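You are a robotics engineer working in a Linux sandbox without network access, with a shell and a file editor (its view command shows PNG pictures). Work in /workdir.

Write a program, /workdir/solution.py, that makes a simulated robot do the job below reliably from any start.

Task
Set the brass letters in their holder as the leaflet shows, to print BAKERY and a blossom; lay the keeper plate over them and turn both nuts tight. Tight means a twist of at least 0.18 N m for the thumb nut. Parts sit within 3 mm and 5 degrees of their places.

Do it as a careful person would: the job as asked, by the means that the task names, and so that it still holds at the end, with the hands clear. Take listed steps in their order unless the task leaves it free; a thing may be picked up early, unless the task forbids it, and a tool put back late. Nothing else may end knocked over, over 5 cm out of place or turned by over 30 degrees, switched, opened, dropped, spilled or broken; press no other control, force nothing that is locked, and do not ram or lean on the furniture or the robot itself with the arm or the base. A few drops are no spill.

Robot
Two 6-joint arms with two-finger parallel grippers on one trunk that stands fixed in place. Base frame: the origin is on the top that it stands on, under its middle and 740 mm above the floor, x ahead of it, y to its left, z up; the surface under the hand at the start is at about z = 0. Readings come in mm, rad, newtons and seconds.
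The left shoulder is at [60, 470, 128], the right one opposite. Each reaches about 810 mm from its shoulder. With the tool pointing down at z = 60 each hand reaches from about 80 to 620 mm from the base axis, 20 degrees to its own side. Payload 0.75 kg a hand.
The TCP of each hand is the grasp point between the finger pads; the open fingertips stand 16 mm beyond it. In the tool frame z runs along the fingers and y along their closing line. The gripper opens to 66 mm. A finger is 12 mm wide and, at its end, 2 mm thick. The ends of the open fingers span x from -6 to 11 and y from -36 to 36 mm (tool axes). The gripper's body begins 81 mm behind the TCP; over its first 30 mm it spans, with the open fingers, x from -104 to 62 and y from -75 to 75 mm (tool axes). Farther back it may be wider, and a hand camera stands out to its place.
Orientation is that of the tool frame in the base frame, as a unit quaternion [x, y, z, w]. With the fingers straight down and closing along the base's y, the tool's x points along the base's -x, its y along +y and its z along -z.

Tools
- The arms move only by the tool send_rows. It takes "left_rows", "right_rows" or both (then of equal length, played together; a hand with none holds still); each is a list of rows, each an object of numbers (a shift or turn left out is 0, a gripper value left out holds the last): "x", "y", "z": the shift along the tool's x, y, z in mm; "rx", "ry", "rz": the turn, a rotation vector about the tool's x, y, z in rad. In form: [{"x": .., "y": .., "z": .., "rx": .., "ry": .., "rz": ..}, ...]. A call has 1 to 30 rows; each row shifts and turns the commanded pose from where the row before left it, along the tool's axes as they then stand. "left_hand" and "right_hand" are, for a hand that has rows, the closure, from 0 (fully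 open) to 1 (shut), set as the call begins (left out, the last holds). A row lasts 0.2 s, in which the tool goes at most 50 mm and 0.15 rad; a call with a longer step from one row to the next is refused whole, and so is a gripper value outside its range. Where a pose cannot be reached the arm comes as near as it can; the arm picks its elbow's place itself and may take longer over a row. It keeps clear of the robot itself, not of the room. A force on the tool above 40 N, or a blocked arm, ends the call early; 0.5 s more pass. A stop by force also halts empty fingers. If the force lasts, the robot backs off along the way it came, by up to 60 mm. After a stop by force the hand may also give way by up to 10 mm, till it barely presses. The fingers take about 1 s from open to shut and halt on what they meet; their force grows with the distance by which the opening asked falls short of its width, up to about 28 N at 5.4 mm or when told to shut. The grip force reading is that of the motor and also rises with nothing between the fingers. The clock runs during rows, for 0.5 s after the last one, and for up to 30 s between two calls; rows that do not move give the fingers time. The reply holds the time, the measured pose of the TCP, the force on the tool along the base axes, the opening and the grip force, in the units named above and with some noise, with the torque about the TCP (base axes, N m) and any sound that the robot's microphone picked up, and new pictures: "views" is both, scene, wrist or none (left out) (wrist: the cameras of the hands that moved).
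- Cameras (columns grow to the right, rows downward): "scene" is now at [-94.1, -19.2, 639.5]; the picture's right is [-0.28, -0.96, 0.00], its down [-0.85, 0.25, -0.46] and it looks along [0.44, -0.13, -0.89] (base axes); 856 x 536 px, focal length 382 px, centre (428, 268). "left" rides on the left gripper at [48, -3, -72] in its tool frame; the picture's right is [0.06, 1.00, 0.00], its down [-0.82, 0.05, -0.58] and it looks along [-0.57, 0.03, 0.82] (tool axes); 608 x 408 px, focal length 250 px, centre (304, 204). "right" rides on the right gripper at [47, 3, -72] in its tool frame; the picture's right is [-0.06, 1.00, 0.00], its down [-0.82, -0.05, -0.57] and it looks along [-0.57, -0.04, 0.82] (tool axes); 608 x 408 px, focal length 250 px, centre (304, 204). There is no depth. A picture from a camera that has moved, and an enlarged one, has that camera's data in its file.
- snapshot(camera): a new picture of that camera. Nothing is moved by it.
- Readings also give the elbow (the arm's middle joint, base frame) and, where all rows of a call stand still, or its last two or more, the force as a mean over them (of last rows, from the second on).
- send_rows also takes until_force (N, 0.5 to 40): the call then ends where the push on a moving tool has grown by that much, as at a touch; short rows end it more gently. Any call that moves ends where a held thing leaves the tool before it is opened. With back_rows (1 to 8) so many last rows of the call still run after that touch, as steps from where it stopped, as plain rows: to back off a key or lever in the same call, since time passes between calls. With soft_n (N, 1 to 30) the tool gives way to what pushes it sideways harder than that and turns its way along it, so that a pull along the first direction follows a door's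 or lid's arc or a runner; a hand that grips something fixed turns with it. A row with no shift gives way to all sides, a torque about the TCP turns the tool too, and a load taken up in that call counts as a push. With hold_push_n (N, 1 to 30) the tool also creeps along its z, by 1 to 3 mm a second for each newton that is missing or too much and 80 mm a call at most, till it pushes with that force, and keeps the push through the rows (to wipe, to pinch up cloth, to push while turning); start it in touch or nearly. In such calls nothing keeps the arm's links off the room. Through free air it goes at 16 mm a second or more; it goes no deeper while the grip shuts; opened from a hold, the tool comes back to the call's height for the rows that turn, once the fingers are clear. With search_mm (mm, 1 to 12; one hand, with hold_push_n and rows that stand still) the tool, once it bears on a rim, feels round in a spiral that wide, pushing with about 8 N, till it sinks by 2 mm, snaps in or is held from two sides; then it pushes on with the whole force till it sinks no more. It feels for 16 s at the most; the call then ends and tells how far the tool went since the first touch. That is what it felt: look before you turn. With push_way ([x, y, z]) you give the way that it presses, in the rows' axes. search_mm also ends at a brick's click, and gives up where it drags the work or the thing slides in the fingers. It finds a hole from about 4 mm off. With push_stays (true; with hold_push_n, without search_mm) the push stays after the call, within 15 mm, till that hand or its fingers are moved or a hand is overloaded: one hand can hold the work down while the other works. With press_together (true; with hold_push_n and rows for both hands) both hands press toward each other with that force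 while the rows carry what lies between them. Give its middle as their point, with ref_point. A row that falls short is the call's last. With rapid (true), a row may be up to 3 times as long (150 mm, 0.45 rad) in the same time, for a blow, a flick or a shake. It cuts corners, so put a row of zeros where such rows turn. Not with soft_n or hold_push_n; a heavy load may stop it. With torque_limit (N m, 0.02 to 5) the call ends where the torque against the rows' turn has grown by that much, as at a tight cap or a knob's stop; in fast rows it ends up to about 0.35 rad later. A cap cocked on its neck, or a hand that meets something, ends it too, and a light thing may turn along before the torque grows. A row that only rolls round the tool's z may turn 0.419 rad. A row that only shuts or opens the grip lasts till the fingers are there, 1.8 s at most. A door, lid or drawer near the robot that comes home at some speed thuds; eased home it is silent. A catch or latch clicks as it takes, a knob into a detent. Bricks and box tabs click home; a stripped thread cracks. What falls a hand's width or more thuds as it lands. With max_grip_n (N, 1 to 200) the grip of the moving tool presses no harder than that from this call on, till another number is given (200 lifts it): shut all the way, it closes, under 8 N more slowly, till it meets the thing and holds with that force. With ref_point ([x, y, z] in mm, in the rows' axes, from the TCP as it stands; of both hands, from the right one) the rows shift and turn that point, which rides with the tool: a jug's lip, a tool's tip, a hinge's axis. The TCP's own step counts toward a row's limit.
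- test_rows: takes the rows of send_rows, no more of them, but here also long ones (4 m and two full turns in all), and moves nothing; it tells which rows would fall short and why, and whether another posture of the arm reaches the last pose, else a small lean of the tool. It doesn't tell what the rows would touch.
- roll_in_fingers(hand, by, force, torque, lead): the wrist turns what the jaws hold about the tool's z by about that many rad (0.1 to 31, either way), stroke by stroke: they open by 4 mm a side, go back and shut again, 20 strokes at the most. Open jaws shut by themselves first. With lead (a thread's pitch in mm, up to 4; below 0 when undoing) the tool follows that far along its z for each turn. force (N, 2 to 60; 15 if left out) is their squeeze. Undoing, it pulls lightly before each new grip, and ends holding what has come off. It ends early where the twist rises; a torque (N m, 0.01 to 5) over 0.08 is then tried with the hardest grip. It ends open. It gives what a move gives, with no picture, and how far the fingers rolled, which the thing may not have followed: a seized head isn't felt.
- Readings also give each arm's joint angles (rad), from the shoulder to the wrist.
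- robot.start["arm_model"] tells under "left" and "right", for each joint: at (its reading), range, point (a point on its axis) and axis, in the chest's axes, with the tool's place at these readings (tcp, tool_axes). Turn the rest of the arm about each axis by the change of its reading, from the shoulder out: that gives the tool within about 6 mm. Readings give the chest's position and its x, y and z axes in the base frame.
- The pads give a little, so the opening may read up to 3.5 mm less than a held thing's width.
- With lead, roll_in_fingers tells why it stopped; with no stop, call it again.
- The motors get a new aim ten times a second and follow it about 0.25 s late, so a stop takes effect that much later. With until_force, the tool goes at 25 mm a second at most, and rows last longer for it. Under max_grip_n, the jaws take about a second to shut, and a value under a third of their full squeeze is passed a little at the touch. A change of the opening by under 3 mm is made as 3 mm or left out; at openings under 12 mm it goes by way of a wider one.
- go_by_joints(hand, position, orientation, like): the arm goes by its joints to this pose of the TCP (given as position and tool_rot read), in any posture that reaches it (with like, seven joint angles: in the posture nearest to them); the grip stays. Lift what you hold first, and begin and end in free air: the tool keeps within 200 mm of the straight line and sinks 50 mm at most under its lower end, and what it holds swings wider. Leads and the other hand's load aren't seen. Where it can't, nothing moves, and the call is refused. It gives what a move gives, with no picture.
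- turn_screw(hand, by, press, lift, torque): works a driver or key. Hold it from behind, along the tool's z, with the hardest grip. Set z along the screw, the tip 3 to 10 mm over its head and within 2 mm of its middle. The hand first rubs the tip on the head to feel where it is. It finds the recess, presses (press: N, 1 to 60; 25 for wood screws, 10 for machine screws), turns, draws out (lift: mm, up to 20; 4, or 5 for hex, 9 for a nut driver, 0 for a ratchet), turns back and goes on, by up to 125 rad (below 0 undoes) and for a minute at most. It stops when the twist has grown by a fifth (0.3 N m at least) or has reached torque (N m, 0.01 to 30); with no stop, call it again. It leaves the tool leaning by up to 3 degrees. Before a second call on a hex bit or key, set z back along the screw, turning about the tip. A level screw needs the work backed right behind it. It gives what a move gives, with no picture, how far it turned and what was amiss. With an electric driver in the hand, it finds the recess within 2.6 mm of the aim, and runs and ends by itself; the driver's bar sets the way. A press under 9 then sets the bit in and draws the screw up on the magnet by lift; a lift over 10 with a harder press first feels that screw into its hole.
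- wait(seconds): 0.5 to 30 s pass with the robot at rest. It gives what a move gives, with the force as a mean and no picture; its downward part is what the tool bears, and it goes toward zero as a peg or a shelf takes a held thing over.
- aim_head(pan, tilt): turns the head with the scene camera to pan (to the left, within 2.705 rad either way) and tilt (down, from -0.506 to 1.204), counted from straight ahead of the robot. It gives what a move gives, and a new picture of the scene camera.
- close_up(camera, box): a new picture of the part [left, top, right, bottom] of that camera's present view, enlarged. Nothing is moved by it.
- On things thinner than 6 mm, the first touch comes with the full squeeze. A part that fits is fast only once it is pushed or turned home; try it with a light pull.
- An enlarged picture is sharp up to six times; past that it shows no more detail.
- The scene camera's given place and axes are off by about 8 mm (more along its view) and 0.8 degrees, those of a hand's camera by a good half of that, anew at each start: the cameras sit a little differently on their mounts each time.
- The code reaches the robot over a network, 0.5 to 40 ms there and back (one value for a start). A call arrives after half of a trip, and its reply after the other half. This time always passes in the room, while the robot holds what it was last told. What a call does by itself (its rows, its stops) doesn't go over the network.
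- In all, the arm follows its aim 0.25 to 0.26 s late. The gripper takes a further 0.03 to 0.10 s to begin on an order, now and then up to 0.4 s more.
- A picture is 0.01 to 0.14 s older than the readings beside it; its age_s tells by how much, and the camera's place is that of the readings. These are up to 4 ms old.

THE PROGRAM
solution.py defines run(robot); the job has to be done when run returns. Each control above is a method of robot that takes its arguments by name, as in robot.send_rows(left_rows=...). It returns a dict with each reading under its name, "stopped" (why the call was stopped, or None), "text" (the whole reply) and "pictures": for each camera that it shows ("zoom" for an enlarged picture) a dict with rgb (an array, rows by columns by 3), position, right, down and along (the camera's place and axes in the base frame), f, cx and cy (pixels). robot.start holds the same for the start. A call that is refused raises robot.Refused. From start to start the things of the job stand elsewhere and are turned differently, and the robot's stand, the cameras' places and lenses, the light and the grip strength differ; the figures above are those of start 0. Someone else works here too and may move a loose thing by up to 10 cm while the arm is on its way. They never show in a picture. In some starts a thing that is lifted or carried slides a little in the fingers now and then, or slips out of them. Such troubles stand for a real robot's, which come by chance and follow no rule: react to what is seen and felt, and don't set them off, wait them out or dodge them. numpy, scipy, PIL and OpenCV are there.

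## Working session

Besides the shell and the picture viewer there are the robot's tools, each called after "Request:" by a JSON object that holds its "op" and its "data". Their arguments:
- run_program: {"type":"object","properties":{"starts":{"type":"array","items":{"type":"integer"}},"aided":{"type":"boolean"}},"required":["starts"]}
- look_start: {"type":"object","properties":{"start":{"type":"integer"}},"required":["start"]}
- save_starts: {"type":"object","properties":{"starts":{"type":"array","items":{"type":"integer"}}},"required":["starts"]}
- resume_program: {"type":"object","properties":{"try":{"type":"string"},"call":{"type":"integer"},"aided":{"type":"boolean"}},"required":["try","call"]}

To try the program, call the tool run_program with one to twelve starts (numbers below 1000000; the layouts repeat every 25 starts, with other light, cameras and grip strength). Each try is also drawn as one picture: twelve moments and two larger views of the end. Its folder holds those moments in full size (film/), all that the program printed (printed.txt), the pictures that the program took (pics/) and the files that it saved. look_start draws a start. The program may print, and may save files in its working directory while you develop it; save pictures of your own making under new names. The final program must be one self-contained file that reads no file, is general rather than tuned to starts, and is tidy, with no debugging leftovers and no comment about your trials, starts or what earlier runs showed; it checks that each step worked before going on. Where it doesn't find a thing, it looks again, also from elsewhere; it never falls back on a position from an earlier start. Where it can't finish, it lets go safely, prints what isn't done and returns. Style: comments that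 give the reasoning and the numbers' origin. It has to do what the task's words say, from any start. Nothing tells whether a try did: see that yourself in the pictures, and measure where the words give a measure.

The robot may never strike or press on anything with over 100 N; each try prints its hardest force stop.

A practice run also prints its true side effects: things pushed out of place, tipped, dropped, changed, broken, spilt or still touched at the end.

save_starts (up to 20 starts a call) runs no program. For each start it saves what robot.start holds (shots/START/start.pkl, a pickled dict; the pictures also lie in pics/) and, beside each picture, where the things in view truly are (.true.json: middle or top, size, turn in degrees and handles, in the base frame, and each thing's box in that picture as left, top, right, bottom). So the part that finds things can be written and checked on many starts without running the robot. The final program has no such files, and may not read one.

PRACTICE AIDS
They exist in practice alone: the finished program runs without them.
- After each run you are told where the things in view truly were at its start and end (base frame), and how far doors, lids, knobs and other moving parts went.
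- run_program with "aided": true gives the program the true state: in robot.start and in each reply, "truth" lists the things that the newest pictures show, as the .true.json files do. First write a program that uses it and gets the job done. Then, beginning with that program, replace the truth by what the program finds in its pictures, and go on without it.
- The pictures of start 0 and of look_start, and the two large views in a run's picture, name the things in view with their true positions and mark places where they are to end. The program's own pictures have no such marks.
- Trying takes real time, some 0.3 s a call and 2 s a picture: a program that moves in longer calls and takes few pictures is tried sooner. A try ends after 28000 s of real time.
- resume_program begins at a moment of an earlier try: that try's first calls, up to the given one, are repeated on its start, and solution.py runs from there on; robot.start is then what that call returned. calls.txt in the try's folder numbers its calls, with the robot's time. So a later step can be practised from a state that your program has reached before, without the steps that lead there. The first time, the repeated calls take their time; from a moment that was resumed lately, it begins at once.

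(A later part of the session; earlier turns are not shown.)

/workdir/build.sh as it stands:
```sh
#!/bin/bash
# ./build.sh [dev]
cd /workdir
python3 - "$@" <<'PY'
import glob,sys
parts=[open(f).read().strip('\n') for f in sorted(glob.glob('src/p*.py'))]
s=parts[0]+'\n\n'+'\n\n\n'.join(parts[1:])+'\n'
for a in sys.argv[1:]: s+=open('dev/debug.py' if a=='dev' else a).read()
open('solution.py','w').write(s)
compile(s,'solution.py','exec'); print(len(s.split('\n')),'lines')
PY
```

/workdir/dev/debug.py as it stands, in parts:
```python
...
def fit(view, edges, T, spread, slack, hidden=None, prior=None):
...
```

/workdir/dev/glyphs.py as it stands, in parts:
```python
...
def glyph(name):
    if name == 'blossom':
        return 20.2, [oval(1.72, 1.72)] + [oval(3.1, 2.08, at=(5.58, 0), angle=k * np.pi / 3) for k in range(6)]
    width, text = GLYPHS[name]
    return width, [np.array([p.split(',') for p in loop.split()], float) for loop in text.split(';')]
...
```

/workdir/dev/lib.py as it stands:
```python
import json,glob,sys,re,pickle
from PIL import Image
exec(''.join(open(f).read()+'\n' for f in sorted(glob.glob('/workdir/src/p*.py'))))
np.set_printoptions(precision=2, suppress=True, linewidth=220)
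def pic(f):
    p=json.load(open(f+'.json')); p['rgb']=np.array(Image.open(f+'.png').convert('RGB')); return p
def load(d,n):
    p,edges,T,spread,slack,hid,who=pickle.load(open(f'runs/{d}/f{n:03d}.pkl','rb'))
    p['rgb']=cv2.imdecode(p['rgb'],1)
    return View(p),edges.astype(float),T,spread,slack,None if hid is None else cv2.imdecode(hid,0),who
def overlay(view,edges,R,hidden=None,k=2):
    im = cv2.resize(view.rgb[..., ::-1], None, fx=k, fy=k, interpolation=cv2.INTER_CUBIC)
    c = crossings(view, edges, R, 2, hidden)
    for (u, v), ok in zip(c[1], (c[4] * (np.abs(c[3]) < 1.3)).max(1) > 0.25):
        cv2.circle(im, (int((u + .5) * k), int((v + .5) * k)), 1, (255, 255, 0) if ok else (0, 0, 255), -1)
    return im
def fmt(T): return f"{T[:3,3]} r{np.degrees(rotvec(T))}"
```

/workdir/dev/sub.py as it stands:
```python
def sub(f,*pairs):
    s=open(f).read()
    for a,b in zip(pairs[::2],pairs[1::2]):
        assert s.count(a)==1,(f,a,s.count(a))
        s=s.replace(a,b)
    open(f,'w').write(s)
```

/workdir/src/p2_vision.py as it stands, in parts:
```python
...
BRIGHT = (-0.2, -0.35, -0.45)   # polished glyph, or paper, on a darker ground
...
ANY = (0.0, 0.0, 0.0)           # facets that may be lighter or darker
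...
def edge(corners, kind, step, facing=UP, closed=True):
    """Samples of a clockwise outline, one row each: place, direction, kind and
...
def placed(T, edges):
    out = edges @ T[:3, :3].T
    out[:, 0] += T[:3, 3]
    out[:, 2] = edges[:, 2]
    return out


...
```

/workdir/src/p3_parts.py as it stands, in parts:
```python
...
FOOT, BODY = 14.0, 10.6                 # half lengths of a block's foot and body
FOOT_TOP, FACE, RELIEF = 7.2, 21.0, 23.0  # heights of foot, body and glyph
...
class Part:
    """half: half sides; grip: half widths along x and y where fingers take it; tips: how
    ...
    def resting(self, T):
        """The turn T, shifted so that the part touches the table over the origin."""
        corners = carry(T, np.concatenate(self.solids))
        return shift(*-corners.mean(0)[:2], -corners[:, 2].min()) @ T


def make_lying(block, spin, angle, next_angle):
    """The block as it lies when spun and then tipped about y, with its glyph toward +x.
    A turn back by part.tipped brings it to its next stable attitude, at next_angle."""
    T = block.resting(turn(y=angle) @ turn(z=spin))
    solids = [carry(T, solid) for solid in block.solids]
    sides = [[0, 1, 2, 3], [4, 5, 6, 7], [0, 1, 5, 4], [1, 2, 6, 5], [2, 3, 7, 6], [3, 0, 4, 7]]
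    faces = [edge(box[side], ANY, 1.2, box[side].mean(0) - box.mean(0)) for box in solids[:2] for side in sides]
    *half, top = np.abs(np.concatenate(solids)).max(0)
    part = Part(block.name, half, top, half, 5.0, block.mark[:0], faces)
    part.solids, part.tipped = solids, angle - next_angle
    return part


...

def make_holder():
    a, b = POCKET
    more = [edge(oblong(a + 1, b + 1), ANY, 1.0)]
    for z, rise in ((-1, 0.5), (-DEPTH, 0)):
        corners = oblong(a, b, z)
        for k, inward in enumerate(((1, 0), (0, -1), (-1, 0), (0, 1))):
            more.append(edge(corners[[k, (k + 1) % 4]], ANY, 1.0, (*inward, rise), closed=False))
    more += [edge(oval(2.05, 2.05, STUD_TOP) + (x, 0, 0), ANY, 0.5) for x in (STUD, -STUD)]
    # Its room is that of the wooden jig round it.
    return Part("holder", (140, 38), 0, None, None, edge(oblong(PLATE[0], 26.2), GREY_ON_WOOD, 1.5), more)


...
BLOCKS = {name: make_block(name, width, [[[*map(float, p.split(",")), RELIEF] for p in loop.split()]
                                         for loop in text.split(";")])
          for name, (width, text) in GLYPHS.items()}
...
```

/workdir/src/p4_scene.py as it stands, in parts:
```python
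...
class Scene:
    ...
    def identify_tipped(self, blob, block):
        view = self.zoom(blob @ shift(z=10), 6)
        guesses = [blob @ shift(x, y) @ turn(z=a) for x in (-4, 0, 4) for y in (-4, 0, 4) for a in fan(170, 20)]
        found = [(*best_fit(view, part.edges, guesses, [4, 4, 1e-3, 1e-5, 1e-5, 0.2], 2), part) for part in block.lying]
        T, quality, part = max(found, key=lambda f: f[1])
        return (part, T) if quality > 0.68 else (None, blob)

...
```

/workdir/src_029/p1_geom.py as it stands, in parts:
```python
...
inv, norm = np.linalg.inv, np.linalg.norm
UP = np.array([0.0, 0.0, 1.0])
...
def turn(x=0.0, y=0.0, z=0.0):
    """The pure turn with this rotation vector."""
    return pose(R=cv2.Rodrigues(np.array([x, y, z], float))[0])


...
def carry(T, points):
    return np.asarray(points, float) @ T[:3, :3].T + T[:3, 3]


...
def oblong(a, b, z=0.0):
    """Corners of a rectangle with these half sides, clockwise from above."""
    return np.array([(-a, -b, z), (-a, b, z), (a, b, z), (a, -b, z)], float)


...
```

```bash
cd /workdir; grep -E "PICK|PUT|seek|TROUBLE|fit.*(sight|check_grip) |opening 0|loose" runs/032_start6/log.txt | cut -c1-170 | head -60
```

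```text
[23 t408]    loose F:80,-331,-84 ?:-79,-314,-0 blo:37,-199,-112 nut:363,-180,0 ?:221,-120,-0 ?:231,6,-0 P:70,130,-86 Y:213,141,-151 ?:391,168,-0 ?:229,202,-0 nut:47,247,0
[28 t423] NUT seek K tipped 1.57 [ 211.7 -117.2   -0. ] h169.3 tilt[0. 0.]
[31 t423] PICK right K [ 211.7 -117.2   -0. ] h169.3 tilt[0. 0.] hold [-4.3  0.  21. ] r[-0.  0.  0.]
[35 t448]   fit1 sight q0.69 d [-0.  -0.  -0.1] r[-0.2 -0.   0.1]
[37 t451]   fit2 sight q0.61 d [-0.6 -0.1 -1. ] r[-0.5 -1.   0. ]
[39 t454]  opening 0.0 -> 23.8 f29.3
[41 t456]   fit3 check_grip q0.68 d [-0.7  0.   0.6] r[ 0.5 -0.3 -0. ]
[41 t456] PUT right [ 375. -375.    0.] h90.0 tilt[0. 0.]
[57 t479]    loose ?:369,-378,-0 F:80,-331,-84 ?:-79,-314,-0 blo:37,-199,-112 nut:363,-180,0 ?:231,6,-0 P:70,130,-86 Y:213,141,-151 ?:391,168,-0 ?:229,202,-0 nut:47,247,0
[64 t482] NUT seek K tipped 1.81 [228.1   5.    0. ] h-112.3 tilt[-0. -0.]
[67 t482] PICK right K [228.1   5.    0. ] h-112.3 tilt[-0. -0.] hold [-0.  -4.3 21. ] r[-0. -0. 90.]
[72 t520]   fit4 sight q0.60 d [ 0. -0. -0.] r[ 0. -0.  0.]
[74 t523]   fit5 sight q0.63 d [ 0.   0.  -0.5] r[0.1 0.  0.2]
[76 t527]  opening 0.0 -> 22.6 f29.4
[78 t528]   fit6 check_grip q0.44 d [-0.3  0.5  2.5] r[-0.6 -2.2 -1.9]
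[78 t528] PUT right [ 120. -255.    0.] h180.0 tilt[0. 0.]
[95 t551]    loose ?:369,-378,-0 F:80,-331,-84 ?:-79,-314,-0 ?:125,-252,-0 blo:37,-199,-112 nut:363,-180,0 P:70,130,-86 Y:213,141,-151 ?:391,168,-0 ?:229,202,-0 nut:47,24
[98 t554] NUT seek K tipped 1.57 [ 373.6 -377.1    0. ] h92.9 tilt[0. 0.]
[101 t554] PICK right K [ 373.6 -377.1    0. ] h92.9 tilt[0. 0.] hold [11.4 -0.  18.9] r[ 44.5  -0.  174.4]
[105 t576]   fit7 sight q0.80 d [-0.   0.1 -0. ] r[ 0.4  0.1 -0. ]
[107 t579]   fit8 sight q0.89 d [-0.7  0.8 -0.8] r[-0.1 -0.9 -0.1]
[109 t581]   fit9 sight q0.94 d [-0.4 -0.   0.4] r[0.4 0.5 0. ]
[111 t585]  opening 0.0 -> 20.3 f29.0
[113 t586]   fit10 check_grip q0.68 d [0.1 0.5 0.6] r[ 1.9 -2.5 -0.6]
[113 t586] PUT right [ 229.9 -120.    12.6] h180.0 tilt[ 0.  54.4]
[128 t610]    loose F:80,-331,-84 ?:-79,-314,-0 ?:125,-252,-0 blo:37,-199,-112 nut:363,-180,0 R:239,-122,-1 P:70,130,-86 Y:213,141,-151 ?:391,168,-0 ?:229,202,-0 nut:47,2
[132 t613] NUT seek K tipped 1.81 [ 120.8 -250.4   -0. ] h-176.8 tilt[-0.  0.]
[135 t613] PICK right K [ 120.8 -250.4   -0. ] h-176.8 tilt[-0.  0.] hold [ 7.8  0.  22.4] r[-0. 43.  0.]
[139 t636]   fit11 sight q0.78 d [-0.1  0.  -0. ] r[ 0.   0.1 -0. ]
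[141 t639]   fit12 sight q0.67 d [-1.2  0.5  0.4] r[-0.1  0.1  0. ]
[143 t641]   fit13 sight q0.68 d [-0.4  0.2 -0.1] r[ 0.1  0.3 -0.2]
[145 t644]  opening 0.0 -> 20.3 f29.0
[147 t646]   fit14 check_grip q0.77 d [-0.1  0.2  0.7] r[ 0.  -0.7 -0. ]
[147 t646] PUT right [212.9 -60.   16. ] h180.0 tilt[ 0.  57.2]
[148 t648] TROUBLE the right arm stopped in row 7 (right hand): the held thing left the tool
[154 t654]    loose F:80,-331,-84 ?:-79,-314,-0 ?:93,-206,-0 blo:37,-199,-112 nut:363,-180,0 R:239,-122,-1 P:70,130,-86 Y:213,141,-151 ?:391,168,-0 ?:229,202,-0 nut:47,24
[163 t658] NUT seek K tipped 1.57 [222.5 198.9  -0. ] h-152.2 tilt[ 0. -0.]
[166 t658] PICK left K [222.5 198.9  -0. ] h-152.2 tilt[ 0. -0.] hold [ 3.9  0.  23. ] r[-0.  28.6  0. ]
[170 t693]   fit15 sight q0.71 d [-0.  0.  0.] r[ 0.  0. -0.]
[172 t697]   fit16 sight q0.72 d [0.9 0.8 0. ] r[-0.3 -1.2 -0.2]
[174 t700]  opening 0.0 -> 20.3 f29.1
[175 t702] TROUBLE the left arm stopped in row 4 (left hand): the held thing left the tool
[181 t706]    loose F:80,-331,-84 ?:-79,-314,-0 ?:93,-206,-0 blo:37,-199,-112 nut:363,-180,0 R:239,-122,-1 P:70,130,-86 Y:213,141,-151 ?:391,168,-0 ?:213,206,-0 nut:47,24
[190 t710] NUT seek K tipped 1.57 [207.8 202.2  -0. ] h-144.2 tilt[-0.  0.]
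[193 t710] PICK left K [207.8 202.2  -0. ] h-144.2 tilt[-0.  0.] hold [11.4 -0.  18.9] r[ 44.5  -0.  174.4]
[197 t747]   fit17 sight q0.94 d [-0.4 -0.1 -0.1] r[-0.3  1.1 -0.1]
[199 t750]   fit18 sight q0.88 d [-0.7 -0.2 -0.4] r[ 1.7 -0.3 -0.2]
[201 t752]   fit19 sight q0.86 d [0.  0.3 0. ] r[ 1.   1.  -0.2]
[203 t755]  opening 0.0 -> 20.3 f29.3
[205 t757]   fit20 check_grip q0.62 d [ 0.9 -0.3  0.4] r[-0.7 -4.3  0.4]
[205 t757] PUT left [250.1 -45.   12.6] h-0.0 tilt[  0.  -54.4]
[221 t786]    loose F:80,-331,-84 ?:-79,-314,-0 ?:93,-206,-0 blo:37,-199,-112 nut:363,-180,0 R:239,-122,-1 E:249,-47,-175 P:70,130,-86 Y:213,141,-151 ?:391,168,-0 nut:47,
[251 t841] TROUBLE the K is not in sight
[256 t857]    loose F:80,-331,-84 ?:-79,-314,-0 ?:93,-206,-0 blo:37,-199,-112 nut:363,-180,0 R:239,-122,-1 E:249,-47,-175 P:70,130,-86 Y:213,141,-151 nut:47,247,0 ?:-91,4
[285 t912] TROUBLE the K is not in sight
[289 t928]    loose F:80,-331,-84 ?:-79,-314,-0 ?:93,-206,-0 blo:37,-199,-112 nut:363,-180,0 R:239,-122,-1 E:249,-47,-175 P:70,130,-86 Y:213,141,-151 nut:47,247,0 ?:-85,4
[319 t983] TROUBLE the K is not in sight
[325 t999]    loose F:80,-331,-84 ?:-79,-314,-0 ?:93,-206,-0 blo:37,-199,-112 nut:363,-180,0 R:239,-122,-1 E:249,-47,-175 P:70,130,-86 Y:213,141,-151 ?:391,168,-0 nut:47,
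[355 t1056] TROUBLE the K is not in sight
```

```bash
cd /workdir; sed -i "s/^cases=.*/cases=[('032_start6',(92,-205),'K'),('032_start6',(123,-252),'K'),('032_start6',(371,-378),'R'),('032_start6',(211,204),'E')]/" dev/t2.py; python3 dev/t2.py
```

```text
runs/032_start6/pics/666_zoom.json K ['0.27 h-94', '0.49 h-94', '0.33 h-93'] 2.8876426219940186
runs/032_start6/pics/443_zoom.json K ['0.38 h-178', '0.75 h-177', '0.39 h-1'] 3.6596953868865967
runs/032_start6/pics/408_zoom.json R ['0.68 h92', '0.40 h89', '0.45 h2'] 3.2301225662231445
runs/032_start6/pics/503_zoom.json E ['0.78 h-145', '0.41 h35', '0.58 h-146'] 3.080085515975952
```

View /workdir/pics/a.png

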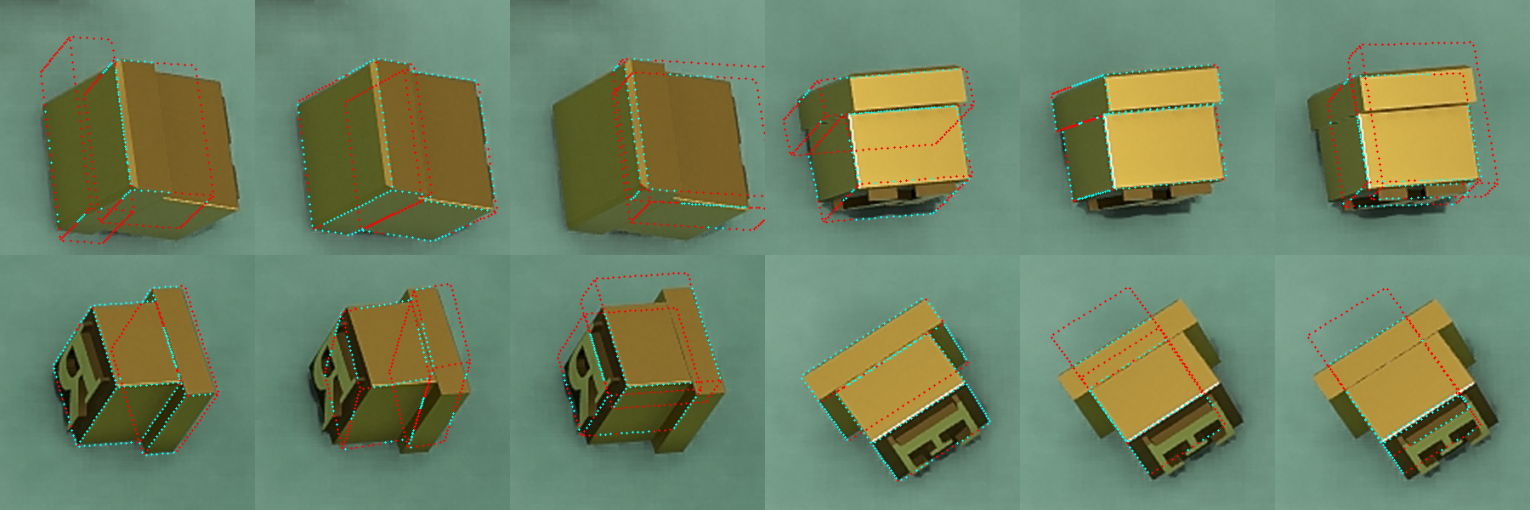

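```bash
cd /workdir; cat > /tmp/e5.py <<'E'
exec(open('dev/sub.py').read())
s=open('src/p3_parts.py').read()
a=s.index('def make_lying('); b=s.index('def make_holder')
s=s[:a]+'''def make_lying(block, edges, spin, angle, next_angle):
    """The block as it lies when spun and then tipped about y, with its glyph toward +x.
    A turn back by part.tipped brings it to its next stable attitude, at next_angle."""
    T = block.resting(turn(y=angle) @ turn(z=spin))
    solids = [carry(T, solid) for solid in block.solids]
    *half, top = np.abs(np.concatenate(solids)).max(0)
    part = Part(block.name, half, top, half, 5.0, placed(T, edges))
    part.solids, part.tipped = solids, angle - next_angle
    return part


def make_block(name, width, loops):
    w = width / 2
    more = [edge(oblong(w, BODY, FACE), ANY, 0.7), edge(oblong(w, FOOT), ANY, 0.7, -UP)]
    for s in (1, -1):
        end, ledge = (0, s, 0), (0, s, 0.3)
        lines = [([(-w, s * y, z), (w, s * y, z)], facing) for y, z, facing in
                 ((FOOT, 0, end), (FOOT, FOOT_TOP, ledge), (BODY, FOOT_TOP, ledge), (BODY, FACE, end))]
        lines += [([(s * w, -y, z), (s * w, y, z)], (s, 0, 0)) for y, z in ((FOOT, 0), (BODY, FACE))]
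        for x in (w, -w):
            a, b, c, d = ((x, s * y, z) for y, z in ((FOOT, 0), (FOOT, FOOT_TOP), (BODY, FOOT_TOP), (BODY, FACE)))
            lines += [([a, b, c, d], (x, 0, 0)), ([a, b], end), ([c, d], end)]
        more += [edge(line, ANY, 0.7, facing, closed=False) for line, facing in lines]
    mark = np.concatenate([edge(loop, BRIGHT, 0.5) for loop in loops])
    # The fingertips stay 3 mm over its foot, so that they clear the holder.
    part = Part(name, (w, FOOT), RELIEF, (w, BODY), FOOT_TOP + 3.3, mark, more)
    tiers = (w, FOOT, 0, FOOT_TOP), (w, BODY, FOOT_TOP, FACE), (w - 1.5, 8, FACE, RELIEF)
    part.solids = [np.r_[oblong(x, y, low), oblong(x, y, high)] for x, y, low, high in tiers]
    # Dropped, it may land on a side, on an end (drooping, as the foot is longer) or on its glyph.
    side = np.pi / 2
    end = side + np.arctan2(FOOT - BODY, FACE - FOOT_TOP)
    part.lying = [make_lying(part, np.concatenate(more)[::2], *how)
                  for how in ((0, side, 0), (side, end, 0), (side, np.pi, end))]
    return part


'''+s[b:]
open('src/p3_parts.py','w').write(s)
sub('src/p3_parts.py','(BODY, FOOT_TOP, ledge), (BODY, FACE, end))','(BODY, FOOT_TOP, end), (BODY, FACE, end))')
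E
python3 /tmp/e5.py; sed -i "s/^cases=.*/cases=[('032_start6',(92,-205),'K'),('032_start6',(123,-252),'K'),('032_start6',(371,-378),'R'),('032_start6',(211,204),'E'),('031_start6',(214,-118),'R'),('031_start6',(229,6),'K'),('029_start3',(162,54),'Y'),('032_start6',(391,168),'K'),('032_start6',(-79,-314),'K'),('032_start6',(213,141),'K')]/" dev/t2.py; python3 dev/t2.py
cat > dev/t3.py <<'E'
exec(open('dev/lib.py').read())
for n,k in ((1,0),(2,0),(3,0),(4,1),(5,1),(6,1),(7,0),(8,0),(10,0),(11,1),(12,1),(14,1),(15,0),(17,0),(20,0)):
    view,edges,T,spread,slack,hid,who=load('032_start6',n)
    R,q=fit(view,edges,T,spread,slack,hid); R2,q2=fit(view,BLOCKS['K'].lying[k].edges,T,spread,slack,hid)
    print(n,who,f'{q:.2f} {q2:.2f}',fmt(inv(R)@R2))
E
python3 dev/t3.py
```

```text
runs/032_start6/pics/666_zoom.json K ['0.29 h166', '0.66 h-94', '0.35 h87'] 2.2542107105255127
runs/032_start6/pics/443_zoom.json K ['0.40 h-88', '0.86 h-177', '0.44 h-2'] 2.4010982513427734
runs/032_start6/pics/408_zoom.json R ['0.74 h92', '0.44 h85', '0.51 h2'] 2.3547353744506836
runs/032_start6/pics/503_zoom.json E ['0.93 h-145', '0.50 h-145', '0.54 h-56'] 2.241830587387085
runs/031_start6/pics/496_zoom.json R ['0.90 h169', '0.50 h167', '0.63 h79'] 2.3217737674713135
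runs/031_start6/pics/082_zoom.json K ['0.49 h-21', '0.96 h-113', '0.40 h-26'] 2.403761863708496
runs/029_start3/pics/391_zoom.json Y ['0.91 h25', '0.46 h-154', '0.53 h-64'] 2.7502121925354004
runs/032_start6/pics/637_zoom.json K ['0.29 h10', '0.35 h-79', '0.35 h-78'] 2.3830325603485107
runs/032_start6/pics/317_zoom.json K ['0.54 h-90', '0.38 h92', '0.53 h-0'] 2.3953959941864014
runs/032_start6/pics/669_zoom.json K ['0.71 h27', '0.57 h-152', '0.68 h28'] 2.27353572845459
1 sight 0.69 0.87 [-0.3   0.28 -2.42] r[ 0.24 -0.24 -0.04]
2 sight 0.61 0.83 [ 0.    0.   -0.01] r[-0.03 -0.02 -0.07]
3 check_grip 0.68 0.84 [-0.08 -0.02  0.05] r[-0.04  1.13  0.01]
4 sight 0.60 0.75 [-0.12  0.08  0.08] r[ 0.06  0.26 -0.02]
5 sight 0.63 0.74 [0.   0.15 1.23] r[-0.53  0.27 -0.53]
6 check_grip 0.44 0.48 [ 0.05 -0.04 -0.01] r[-0.   -0.69  1.67]
7 sight 0.80 0.94 [ 0.03 -0.06 -0.02] r[-0.16 -0.07  0.01]
8 sight 0.89 0.87 [-0.57  0.19 -0.2 ] r[ 0.55  1.76 -0.06]
10 check_grip 0.68 0.71 [-0.74 -0.74 -2.69] r[-1.82  1.91  0.24]
11 sight 0.78 0.80 [-0.79  0.07 -0.16] r[ 0.16  1.24 -0.03]
12 sight 0.67 0.80 [ 0.16  0.04 -0.59] r[-0.01 -1.76 -0.28]
14 check_grip 0.77 0.84 [ 0.03 -0.01  0.02] r[0.01 0.05 0.  ]
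15 sight 0.71 0.80 [ 0.47 -0.02 -0.29] r[-0.09 -1.46 -0.11]
17 sight 0.94 0.90 [-0.1   0.11 -0.28] r[0.15 0.25 0.04]
20 check_grip 0.62 0.80 [-1.61  0.62 -0.93] r[ 1.21  4.39 -0.22]
```

```bash
cd /workdir; sed -i 's/if quality > 0.68 else (None, blob)/if quality > 0.6 else (None, blob)/' src/p4_scene.py; ./build.sh dev; grep aim_head runs/032_start6/calls.txt | sed -n 20,32p | tr '\n' ';'
```

```text
1461 lines
398 613.1 s aim_head;419 654.2 s aim_head;424 658.0 s aim_head;446 706.5 s aim_head;451 710.2 s aim_head;487 785.7 s aim_head;491 788.6 s aim_head;499 806.4 s aim_head;507 824.1 s aim_head;514 841.3 s aim_head;521 857.3 s aim_head;526 861.1 s aim_head;533 877.6 s aim_head;
```

Request:
{"op": "resume_program", "data": {"try": "032_start6", "call": 487}}

```text
start 6: the program ran to its end; ended at 1089 s after 261 calls; force stops 3, the hardest at 45 N; side effects: none; picture: runs/033_start6/film.png
truly, at the start (base frame, mm): letter b block middle [21.0, 147.0, 12.0], turned 145.0 degrees; letter a block middle [59.0, -72.0, 12.0], turned -52.0 degrees; letter k block middle [213.0, 218.0, 12.0], turned 68.0 degrees; letter e block middle [124.0, 173.0, 12.0], turned 76.0 degrees; letter r block middle [26.0, -319.0, 12.0], turned 119.0 degrees; letter y block middle [212.0, 141.0, 12.0], turned -152.0 degrees; blossom block middle [37.0, -198.0, 12.0], turned 68.0 degrees; keeper plate middle [312.0, -34.0, 17.0], turned -87.0 degrees; thumb nut middle [47.0, 247.0, 5.0], turned 72.0 degrees; thumb nut middle [275.0, -208.0, 5.0], turned -80.0 degrees; keeper rest middle [312.0, -34.0, 7.0], turned -87.0 degrees; leaflet middle [500.0, -20.0, 133.0], turned -84.0 degrees; type holder middle [160.0, -60.0, 20.0], turned -90.0 degrees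; letter p block middle [70.0, 130.0, 12.0], turned -86.0 degrees; letter f block middle [80.0, -330.0, 12.0], turned -85.0 degrees; gold foil reel middle [560.0, -390.0, 50.0], turned 90.0 degrees
truly, at the end (base frame, mm): letter b block middle [159.0, -121.0, 26.0], turned -90.0 degrees; letter a block middle [159.0, -102.0, 26.0], turned -90.0 degrees; letter k block middle [231.0, -63.0, 13.0], turned 91.0 degrees; letter e block middle [212.0, 216.0, 13.0], turned -56.0 degrees; letter r block middle [239.0, -122.0, 12.0], turned 0.0 degrees; letter y block middle [212.0, 141.0, 12.0], turned -152.0 degrees; blossom block middle [37.0, -198.0, 12.0], turned 68.0 degrees; keeper plate middle [312.0, -34.0, 17.0], turned -87.0 degrees; thumb nut middle [47.0, 247.0, 5.0], turned 72.0 degrees; thumb nut middle [363.0, -180.0, 5.0], turned 22.0 degrees; letter f block middle [80.0, -330.0, 12.0], turned -85.0 degrees; cake slice blank right side middle [217.0, 693.0, 1.0], turned to -0.0 degrees (shut 90.0, open 0.0); cake slice blank right ear middle [109.0, 660.0, 1.0], turned to -0.0 degrees (shut 107.0, open 0.0); silver foil reel middle [540.0, -470.0, 30.0], turned 90.0 degrees; gold foil reel middle [560.0, -390.0, 50.0], turned 90.0 degrees; brown slice lid middle [307.0, -759.0, 16.0], turned -170.0 degrees
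truly, parts that move: cake slice blank right side turns from 90 (shut) to 0 (open) degrees: -0 at the start, -0 to -0 on the way, -0 at the end; cake slice blank right ear turns from 107 (shut) to 0 (open) degrees: -0 at the start, -0 to -0 on the way, -0 at the end
Trying again: the K is not where it was.
Trying again: the K is not in sight.
Trying again: the K is not in sight.
Trying again: the K is not in sight.
Trying again: the K is not in sight.
Trying again: the K is not in sight.
Trying again: the K is not in sight.
Trying again: the K is not in sight.
Not done: set the K, set the E, set the R, set the Y, set the blossom, lay the keeper on, tighten the right nut, tighten the left nut
```

```bash
cd /workdir; grep -E "PICK|PUT|seek|TROUBLE|fit.*(sight|check_grip) |opening|loose|reply| move" runs/033_start6/log.txt | cut -c1-200 | head -64
```

```text
[3 t782]  move left [270. 470. 220.] err [-5.8  0.  -3.9] r[-1.6  0.2  0. ] F[-3.  -1.3 -2.3]
[4 t784]  opening 66.0 -> 65.9 f0.0
[6 t788]  move right [ 270. -470.  220.] err [-0.6  1.3  0.3] r[ 0.9  0.2 -0.1] F[3.5 1.4 1.2]
[7 t790]   reply send_rows {'right_hand': 0.0} | right joints allow a turn about the tool's z of: [2.967, -2.967] heard: thud stops so far: 3, the hardest at 45 N
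[7 t790]  opening 66.0 -> 65.7 f0.0
[25 t791]    loose ?:245,-484,-0 F:80,-331,-84 ?:-79,-316,-0 blo:37,-199,-112 nut:363,-180,0 R:239,-122,-0 P:70,130,-86 Y:213,141,-151 ?:395,156,-0 ?:217,220,-0 nut:47,247,0 ?:-101,420,-0 ?:-65,420,-0
[28 t807] NUT seek K tipped 1.33 [ 237.2 -475.3   -0. ] h-5.6 tilt[-0. -0.]
[31 t807] PICK right K [ 237.2 -475.3   -0. ] h-5.6 tilt[-0. -0.] hold [ 8.1 -0.  20.4] r[ 22.4  -0.  178.6]
[32 t820]  move right [ 245.3 -476.1   68.5] err [-0.9  1.2  2.9] r[ 0.8 -0.7  0.7] F[ 0.1 -0.1  2.1]
[33 t822]  opening 35.2 -> 34.8 f0.0
[35 t824]   fit1 sight q0.96 d [ 0.2 -0.5  0. ] r[-1.3 -0.6 -0.1]
[37 t827]   fit2 sight q0.46 d [0.5 3.7 2. ] r[ 0.9 -0.8 -0.3]
[37 t827] TROUBLE the K is not where it was
[38 t829]  opening 48.8 -> 48.8 f0.0
[39 t830]  move right [ 244.9 -466.9   84.8] err [-6.4 -0.7 -4.7] r[-0.2  1.2  0.2] F[ 0.5 -0.5 -3.5]
[40 t832]  move right [ 270. -470.  220.] err [-4.4 -1.3 -6.5] r[-0.   1.4  0.3] F[ 0.2 -0.6 -2.2]
[44 t834]    loose ?:245,-484,-0 F:80,-331,-84 ?:-79,-316,-0 blo:37,-199,-112 nut:363,-180,0 R:239,-122,-0 P:70,130,-86 Y:213,141,-151 ?:395,156,-0 ?:217,220,-0 nut:47,247,0 ?:-101,420,-0 ?:-65,420,-0
[47 t837] NUT seek K tipped 1.33 [ 237.1 -475.2   -0. ] h174.8 tilt[ 0. -0.]
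[51 t837] PICK right K [ 237.1 -475.2   -0. ] h174.8 tilt[ 0. -0.] hold [-0.  -4.3 21. ] r[-0. -0. 90.]
[52 t851]  move right [ 237.5 -470.9   69. ] err [-1.1 -1.   1.8] r[ 0.2  0.  -0. ] F[ 0.6 -0.9  2.1]
[53 t853]  opening 42.0 -> 41.8 f0.0
[55 t855]   fit3 sight q0.95 d [ 0.1 -0.   0. ] r[-0.  -0.2  0. ]
[57 t858]   fit4 sight q0.86 d [-1.3  0.4  0.7] r[-0.1  1.2 -0.4]
[58 t859]  move right [ 237.8 -469.2   20.6] err [ 0.9 -0.   0. ] r[-0.2  0.3  0.8] F[ 1.2 -2.1  1.6]
[59 t861]  opening 0.0 -> 25.1 f29.0
[60 t863]  move right [ 238.8 -469.1   74.7] err [-6.4  0.7 -6.8] r[0.1 1.2 0.3] F[-1.  -1.7 -3.1]
[61 t863]   fit5 check_grip q0.92 d [-0.2 -0.1 -0.3] r[0.3 0.1 0.8]
[61 t863] PUT right [ 375. -375.    0.] h90.0 tilt[0. 0.]
[62 t867]  move right [ 379.2 -372.7   59.2] err [-0.8 -1.5  1.2] r[-0.3  0.4  0.4] F[ 0.8 -0.6  0.7]
[64 t870]  move right [ 379.2 -372.7   27.2] err [ 0.5 -0.7  1. ] r[ 0.  -0.4  0.2] F[ 0.  -0.3  1.9]
[65 t871]  move right [ 379.2 -372.7   24.2] err [0.4 0.6 1.4] r[ 0.  -0.3  0.5] F[ 0.4 -0.4  2.4]
[66 t871]  move right [ 379.2 -372.7   21.2] err [0.9 0.6 0.7] r[-0.1 -0.3  0.5] F[0.3 0.2 2.1]
[67 t872]  move right [ 379.2 -372.7   18.2] err [1.1 1.  2.2] r[-0.1 -0.3  0.5] F[-0.1 -1.6  6.2]
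[68 t873]  move right [ 379.2 -372.7   15.2] err [1.5 1.1 5. ] r[ 0.  -0.4  0.5] F[-2.3 -0.9 14.2]
[69 t876]  opening 39.1 -> 39.1 f0.1
[70 t877]  move right [ 381.  -371.5   65.4] err [-4.9 -1.1 -8.3] r[-0.3  1.3 -0. ] F[ 0.9  0.  -2.4]
[71 t879]  opening 53.1 -> 53.0 f0.0
[72 t880]  move right [ 376.6 -372.4  103.1] err [-3.5 -0.6 -8.5] r[-0.1  1.2  0.4] F[ 0.9  0.1 -3.2]
[73 t883]  move right [ 270. -470.  220.] err [-2.2  1.4 -6.2] r[0.4 0.6 0.5] F[ 0.5  1.1 -1.9]
[78 t884]    loose ?:385,-380,-0 F:80,-331,-84 ?:-79,-316,-0 blo:37,-199,-112 nut:363,-180,0 R:239,-122,-0 P:70,130,-86 Y:213,141,-151 ?:395,156,-0 ?:217,220,-0 nut:47,247,0 ?:-71,420,-0 ?:137,420,-0
[81 t888] NUT seek K tipped 1.33 [ 376.9 -371.4   -0. ] h-89.3 tilt[-0.  0.]
[84 t888] PICK right K [ 376.9 -371.4   -0. ] h-89.3 tilt[-0.  0.] hold [-0.2  0.  22.6] r[-0.  14.3  0. ]
[85 t904]  move right [ 376.9 -371.2   68.5] err [ 1.9 -2.5  3.1] r[-0.1 -0.2  0.1] F[ 0.4 -0.3  1.9]
[86 t906]  opening 35.2 -> 35.1 f0.1
[88 t907]   fit6 sight q0.86 d [0. 0. 0.] r[0. 0. 0.]
[90 t910]   fit7 sight q0.79 d [-0.1 -0.1  0.2] r[-0.1 -0.1 -0.2]
[91 t912]  move right [ 378.9 -371.9   23.8] err [-0.   0.9  0.1] r[-0.  -0.1  0.4] F[-0.2  0.4  2.5]
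[92 t914]  opening 0.0 -> 20.3 f29.0
[93 t915]  move right [ 377.7 -371.    78. ] err [-6.  -0.4 -9. ] r[-0.   1.4  0.3] F[ 0.1 -0.8 -3. ]
[94 t915]   fit8 check_grip q0.73 d [ 0.1  0.3 -0. ] r[0.4 0.1 0.3]
[94 t915] PUT right [216.8 -60.    7.8] h180.0 tilt[ 0.  48.2]
[95 t920]  move right [237.8 -60.9  59.6] err [ 3.1  0.4 -1. ] r[-0.6 -0.5  0.3] F[ 0.8 -0.3  1.4]
[97 t923]  move right [237.8 -60.9  27.6] err [-0.7 -0.3 -1.1] r[-0.5 -0.2  0.1] F[1.5 0.3 1.2]
[98 t924]  move right [237.8 -60.9  24.6] err [-0.3  0.1 -0.1] r[-0.4 -0.4  0.1] F[0.9 0.2 1.2]
[99 t925]  move right [237.8 -60.9  21.6] err [-0.7 -0.4  0. ] r[-0.5 -0.1  0.3] F[ 0.1 -1.4  2.2]
[100 t925]  move right [237.8 -60.9  18.6] err [-0.7 -0.2  2.8] r[-0.1 -0.   0.4] F[3.2 0.2 7.8]
[101 t926]  move right [237.8 -60.9  15.6] err [-0.7 -0.   5.8] r[-0.   0.1  0.3] F[ 2.9  0.  10. ]
[102 t928]  opening 34.3 -> 34.0 f0.1
[103 t929]  move right [237.6 -60.6  62.2] err [ -3.3  -4.5 -13.3] r[-1.4  1.1  0.1] F[ 0.6 -0.1 -3.1]
[104 t931]  opening 48.4 -> 48.3 f0.0
[105 t932]  move right [234.7 -65.1  94.9] err [ -2.2  -3.5 -13.8] r[-1.1  0.7  0.3] F[ 1.3  0.4 -2.7]
[106 t938]  move right [ 270. -470.  220.] err [-6.3  1.1 -5.3] r[0.6 1.  0.7] F[ 0.8  1.1 -2.1]
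[111 t939]    loose F:80,-331,-84 ?:-79,-316,-0 blo:37,-199,-112 nut:363,-180,0 R:239,-122,-0 ?:235,-64,-0 P:70,130,-86 Y:213,141,-151 ?:395,156,-0 ?:217,220,-0 nut:47,247,0 ?:-103,420,-0 ?:-71,420,-0
[129 t958] TROUBLE the K is not in sight
```

```bash
cd /workdir && cat src/p4_scene.py
```

```text
# ---------------------------------------------------------------------------
# The survey with the head camera
# ---------------------------------------------------------------------------

class Trouble(Exception):
    """A check failed: let go safely, look at the table again and carry on."""


class Shortfall(Trouble):
    """A pose was out of the arm's reach."""


class Link:
    """The robot, with its newest readings."""

    def __init__(self, robot):
        self.robot, self.readings = robot, dict(robot.start)

    def call(self, name, **arguments):
        reply = getattr(self.robot, name)(**arguments)
        self.readings.update(reply)
        return reply

    def close_up(self, camera, whole, point, zoom):
        """An enlarged view round a point; whole is that camera's plain view."""
        full = np.array([whole.width, whole.height])
        corner = np.clip(whole.project(point) - full / zoom / 2, 0, full - full / zoom)
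        box = [float(v) for v in (*corner, *(corner + full / zoom))]
        return View(self.call("close_up", camera=camera, box=box)["pictures"]["zoom"], whole.T)


class Thing:
    """Something loose: its part (None if unknown), its pose, and where its blob showed."""

    def __init__(self, part, T, blob):
        self.part, self.T, self.blob = part, T, blob


# The robot's own base plates and mast foot, by which the camera's mounting is corrected.
RIM = np.array([(-55, 415.5, 0), (-28, 415.5, 0), (18, 369.4, 0), (104, 369.4, 0), (166, 432.8, 0), (166, 520, 0)])
PLATES = np.r_[edge(RIM[::-1], DARK, 3, closed=False), edge(RIM * (1, -1, 1), DARK, 3, closed=False)]
MAST_FOOT = edge(oval(50, 50, 41, 32)[np.arange(-10, 11)], GREY_ON_TABLE, 3, closed=False)
LEAFLET_FOOT = edge([(210, 0, 0), (-210, 0, 0)], BRIGHT, 3, closed=False)
HEAD_POSES = [(-0.05, 1.2), (0.6, 1.2), (-0.7, 1.2), (0.0, 0.9)]  # the first shows the whole table
ACROSS = turn(z=-np.pi / 2)             # x to the robot's right, y ahead
LEVEL = [10, 10, 1e-3, 1e-5, 1e-5, 0.1]  # spread of a fit for what lies flat at a known height


def fan(half_angle, step):
    return np.radians(np.arange(-half_angle, half_angle + step / 2, step))


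def slot(seated, part):
    """Where the next block belongs in the holder: hard against its neighbour."""
    end = seated[-1][1][0, 3] - seated[-1][0].half[0] if seated else POCKET[0]
    return shift(end - part.half[0], 0, -DEPTH)


class Scene:
    def __init__(self, link):
        self.link = link
        self.view = self.correction = self.holder = self.leaflet = self.rest = self.keeper = self.cover = None
        self.loose, self.seated, self.nuts, self.covered = [], [], {}, False

    def look(self, pan, tilt):
        self.view = View(self.link.call("aim_head", pan=pan, tilt=tilt)["pictures"]["scene"])
        if self.correction is None:
            self.correction = self.calibrate(self.view)
        self.view.T = self.view.T @ self.correction

    def survey(self):
        for head in HEAD_POSES:
            self.look(*head)
            if self.find_holder() and self.find_keeper():
                self.inspect_holder()
                return self.find_loose()
        raise Trouble("the holder or its keeper is not in sight")

    @staticmethod
    def calibrate(view):
        # The plates are 740 mm apart, so an error in the camera's height has to be searched for too.
        guesses = [search(view, PLATES, shift(z=z), 35, 0.4, fan(3, 0.5))[0] for z in range(-30, 31, 10)]
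        # Fitted in the camera's own axes, in which its mounting errors are given.
        edges, spread = placed(inv(view.T), np.r_[PLATES, MAST_FOOT]), [8, 8, 12, 0.015, 0.015, 0.015]
        T, quality = best_fit(view, edges, [T @ view.T for T in guesses], spread, 6, prior=view.T)
        if quality < 0.6:
            raise Trouble("the robot's base is not in sight")
        return inv(T) @ view.T

    def zoom(self, T, zoom):
        return self.link.close_up("scene", self.view, T[:3, 3], zoom)

    def seen_at(self, T, z):
        """Where the thing is that shows at T, if its height is z."""
        return pose(self.view.at_height(self.view.project(T[:3, 3]), z), T[:3, :3])

    def find_holder(self):
        if self.holder is None:
            middle = shift(250, -60) @ ACROSS
            self.leaflet = search(self.view, LEAFLET_FOOT, middle @ shift(y=150), (260, 150), 0.4, fan(35, 1))[0]
            holder, score = search(self.view, HOLDER.mark, raised(middle, HOLDER_TOP), (260, 220), 0.4, fan(88, 2))
            self.holder = holder if score > 0.6 else None
        return self.holder is not None

    def find_keeper(self):
        start = shift(250, -60, REST_TOP) @ ACROSS
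        T = search(self.view, KEEPER.mark, start, (330, 220), 0.4, fan(88, 2))[0]
        view = self.zoom(T, 1600 / self.view.f)
        T, score = search(view, KEEPER.mark, T, 20, 1.2, fan(3, 0.5))
        if score < 0.35:
            return False
        # It lies on the table, its rest, the holder or the blocks. Its length in the picture tells which.
        heights = 0, REST_TOP, HOLDER_TOP, HOLDER_TOP - DEPTH + RELIEF
        self.keeper = best_fit(view, KEEPER_OUTLINE, [self.seen_at(T, z) for z in heights], LEVEL, 1.5)[0]
        if self.rest is None:
            self.rest = self.keeper
        return True

    def inspect_holder(self):
        """Which blocks are set, and whether keeper and nuts are on."""
        view = self.zoom(self.holder, 1600 / self.view.f)  # takes in some 350 mm
        self.holder = fit(view, HOLDER.mark, self.holder, LEVEL, 3)[0]
        self.covered = False
        if abs(carry(inv(self.holder), self.keeper[:3, 3])[1]) > 45 or apart(self.keeper, self.holder) > 200:
            self.holder = fit(view, HOLDER.edges, self.holder, LEVEL, 0.7)[0]
        else:
            # A keeper that rides on the blocks would show 5 mm too far ahead.
            keeper = fit(view, KEEPER_OUTLINE, self.seen_at(self.keeper, HOLDER_TOP), LEVEL, 3)[0]
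            if norm(carry(keeper, KEEPER.body) - carry(self.holder, KEEPER.body), axis=1).max() < 3:
                self.keeper, self.cover, self.covered = keeper, inv(self.holder) @ keeper, True
            elif len(self.seated) == len(LINE):
                self.nuts = {}
                return                  # it hides the row
        self.seated = []
        for part in LINE:
            T, score = search(view, part.mark, self.holder @ slot(self.seated, part), (6, 4), 2, fan(4, 2))
            T = inv(self.holder) @ fit(view, part.mark, T, LEVEL, 0.5)[0]
            # The camera looks in at a slant, so a block that stands proud shows too far ahead.
            if score < 0.65 or abs(T[1, 3]) > 1.6:
                break
            self.seated.append((part, T))
        self.nuts = {}
        for x in (STUD, -STUD) if self.covered else ():
            # Slide the outline up the stud to the height at which it fits best.
            found = [search(view, SET_NUT.mark, self.holder @ shift(x, 0, z), 1.5, 2, [0]) for z in range(4, 16, 2)]
            T, score = max(found, key=lambda f: f[1])
            if score > 0.55:
                self.nuts[x] = fit(view, SET_NUT.mark, T, [0.05, 0.05, 5, 1e-5, 1e-5, 1e-5], 0.7,
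                                   prior=self.holder @ shift(x, 0, THICK))[0]

    def blobs(self, mask, known):
        """Places where the mask holds something of a block's size, outside the known bodies."""
        plane, half, scale = shift(185, -60, 10), (300, 480), 0.5
        mask = self.view.flat((mask & (self.view.cover(known) == 0)).astype(np.float32), plane, half, scale)
        spot = cv2.GaussianBlur(mask, (0, 0), 6 * scale) - cv2.GaussianBlur(mask, (0, 0), 18 * scale)
        peaks = np.argwhere((spot == cv2.dilate(spot, np.ones((13, 13)))) & (spot > 0.38))
        return [shift(*(plane[:2, 3] + peak[::-1] / scale - half)) for peak in peaks]

    def hue(self):
        """Red and blue against green."""
        return cv2.GaussianBlur(self.view.log[..., [0, 2]] - self.view.log[..., [1]], (0, 0), 0.8)

    def table_blobs(self):
        table = np.median(self.view.flat(self.hue(), shift(180), (180, 330), 0.2).reshape(-1, 2), 0)
        known = [carry(self.holder, np.r_[oblong(*HOLDER.half, -HOLDER_TOP), oblong(*HOLDER.half, -10)]),
                 carry(self.keeper, KEEPER.body), carry(self.rest, oblong(75, 28, -5))]
        return self.blobs(norm(self.hue() - table, axis=2) > 0.2, known)

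    def brass_blobs(self):
        """Brass has under half as much blue as green; wood has two thirds."""
        known = [carry(self.holder @ T, part.body) for part, T in self.seated]
        return self.blobs(self.hue()[..., 1] < -0.75, known)

    def find_loose(self):
        before, self.loose = self.loose, []
        for blob in self.table_blobs():
            same = [thing for thing in before if apart(thing.blob, blob) < 5]
            self.loose.append(same[0] if same else Thing(*self.identify(blob), blob))

    def identify(self, blob):
        view = self.zoom(blob @ shift(z=10), 6)
        T, score = search(view, NUT.mark, blob, 14, 2, [0])
        if score > 0.5:
            return NUT, fit(view, NUT.edges, T, LEVEL, 0.7)[0]
        found = [(*search(view, part.mark, blob, 14, 2, fan(177, 6)), part) for part in BLOCKS.values()]
        # Weighted by length, or F would fit on every E and P on every R.
        T, score, part = max(found, key=lambda f: f[1] * np.sqrt(len(f[2].mark)))
        # The blossom looks the same every 60 degrees; its block doesn't.
        spins = fan(60, 60) if part is BLOCKS["blossom"] else [0]
        T, quality = best_fit(view, part.edges, [T @ turn(z=a) for a in spins], LEVEL, 0.7)
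        return (part, T) if score > 0.7 and quality > 0.6 else (None, blob)

    def identify_tipped(self, blob, block):
        view = self.zoom(blob @ shift(z=10), 6)
        guesses = [blob @ shift(x, y) @ turn(z=a) for x in (-4, 0, 4) for y in (-4, 0, 4) for a in fan(170, 20)]
        found = [(*best_fit(view, part.edges, guesses, [4, 4, 1e-3, 1e-5, 1e-5, 0.2], 2), part) for part in block.lying]
        T, quality, part = max(found, key=lambda f: f[1])
        return (part, T) if quality > 0.6 else (None, blob)

    def seek(self, wanted):
        """Look again, also from other sides: it may have fallen, over or onto the holder."""
        for head in HEAD_POSES:
            self.look(*head)
            for blob in self.table_blobs() if wanted is NUT else self.brass_blobs():
                if (np.abs(carry(inv(self.holder), blob[:3, 3]))[:2] < (PLATE[0], 30)).all():
                    blob = raised(self.seen_at(raised(blob, 10), HOLDER_TOP + 10), -10)
                part, T = self.identify(blob)
                if part is None and wanted.lying:
                    part, T = self.identify_tipped(blob, wanted)
                if part is wanted or part in wanted.lying:
                    self.loose = [thing for thing in self.loose if apart(thing.blob, blob) > 12]
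                    self.loose.append(Thing(part, T, blob))
                    return self.loose[-1]
        raise Trouble(f"the {wanted.name} is not in sight")

    def find(self, part):
        found = [thing for thing in self.loose if thing.part is part]
        return min(found, key=lambda thing: thing.T[1, 3]) if found else self.seek(part)

    def obstacles(self, but=None):
        """Boxes (pose of the middle, half sides) with the room to be left round each."""
        boxes = [(shift(z=350), (0, 0, 350), 33 + 6), (shift(), (0, 0, 0), 66)]  # the mast and its foot
        boxes += [(shift(*shoulder[:2], 60), (0, 0, 60), 85) for shoulder in SHOULDERS.values()]
        # The leaflet is 420 x 282 and leans back by 20 degrees.
        boxes.append((self.leaflet @ turn(x=-0.35) @ shift(0, 20, 141), (210, 20, 141), 15))
        boxes.append((self.holder @ shift(z=-15), (*HOLDER.half, 8), 3))
        boxes.append((self.holder @ shift(z=-10), (PLATE[0], 26, 10), 2))
        boxes += [(self.holder @ shift(x), (13, 13, STUD_TOP + NUT_TOP), 2) for x in (STUD, -STUD)]
        boxes += [(self.holder @ T, (*part.half, part.top), 2) for part, T in self.seated]
        boxes += [(self.rest @ shift(z=-7), (75, 28, 7), 3), (self.keeper, (*PLATE, THICK), 3)]
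        for thing in self.loose:
            if thing is not but:
                part = thing.part or BLOCKS["K"]
                boxes.append((thing.T, (*part.half, part.top), 2))
        return boxes
```

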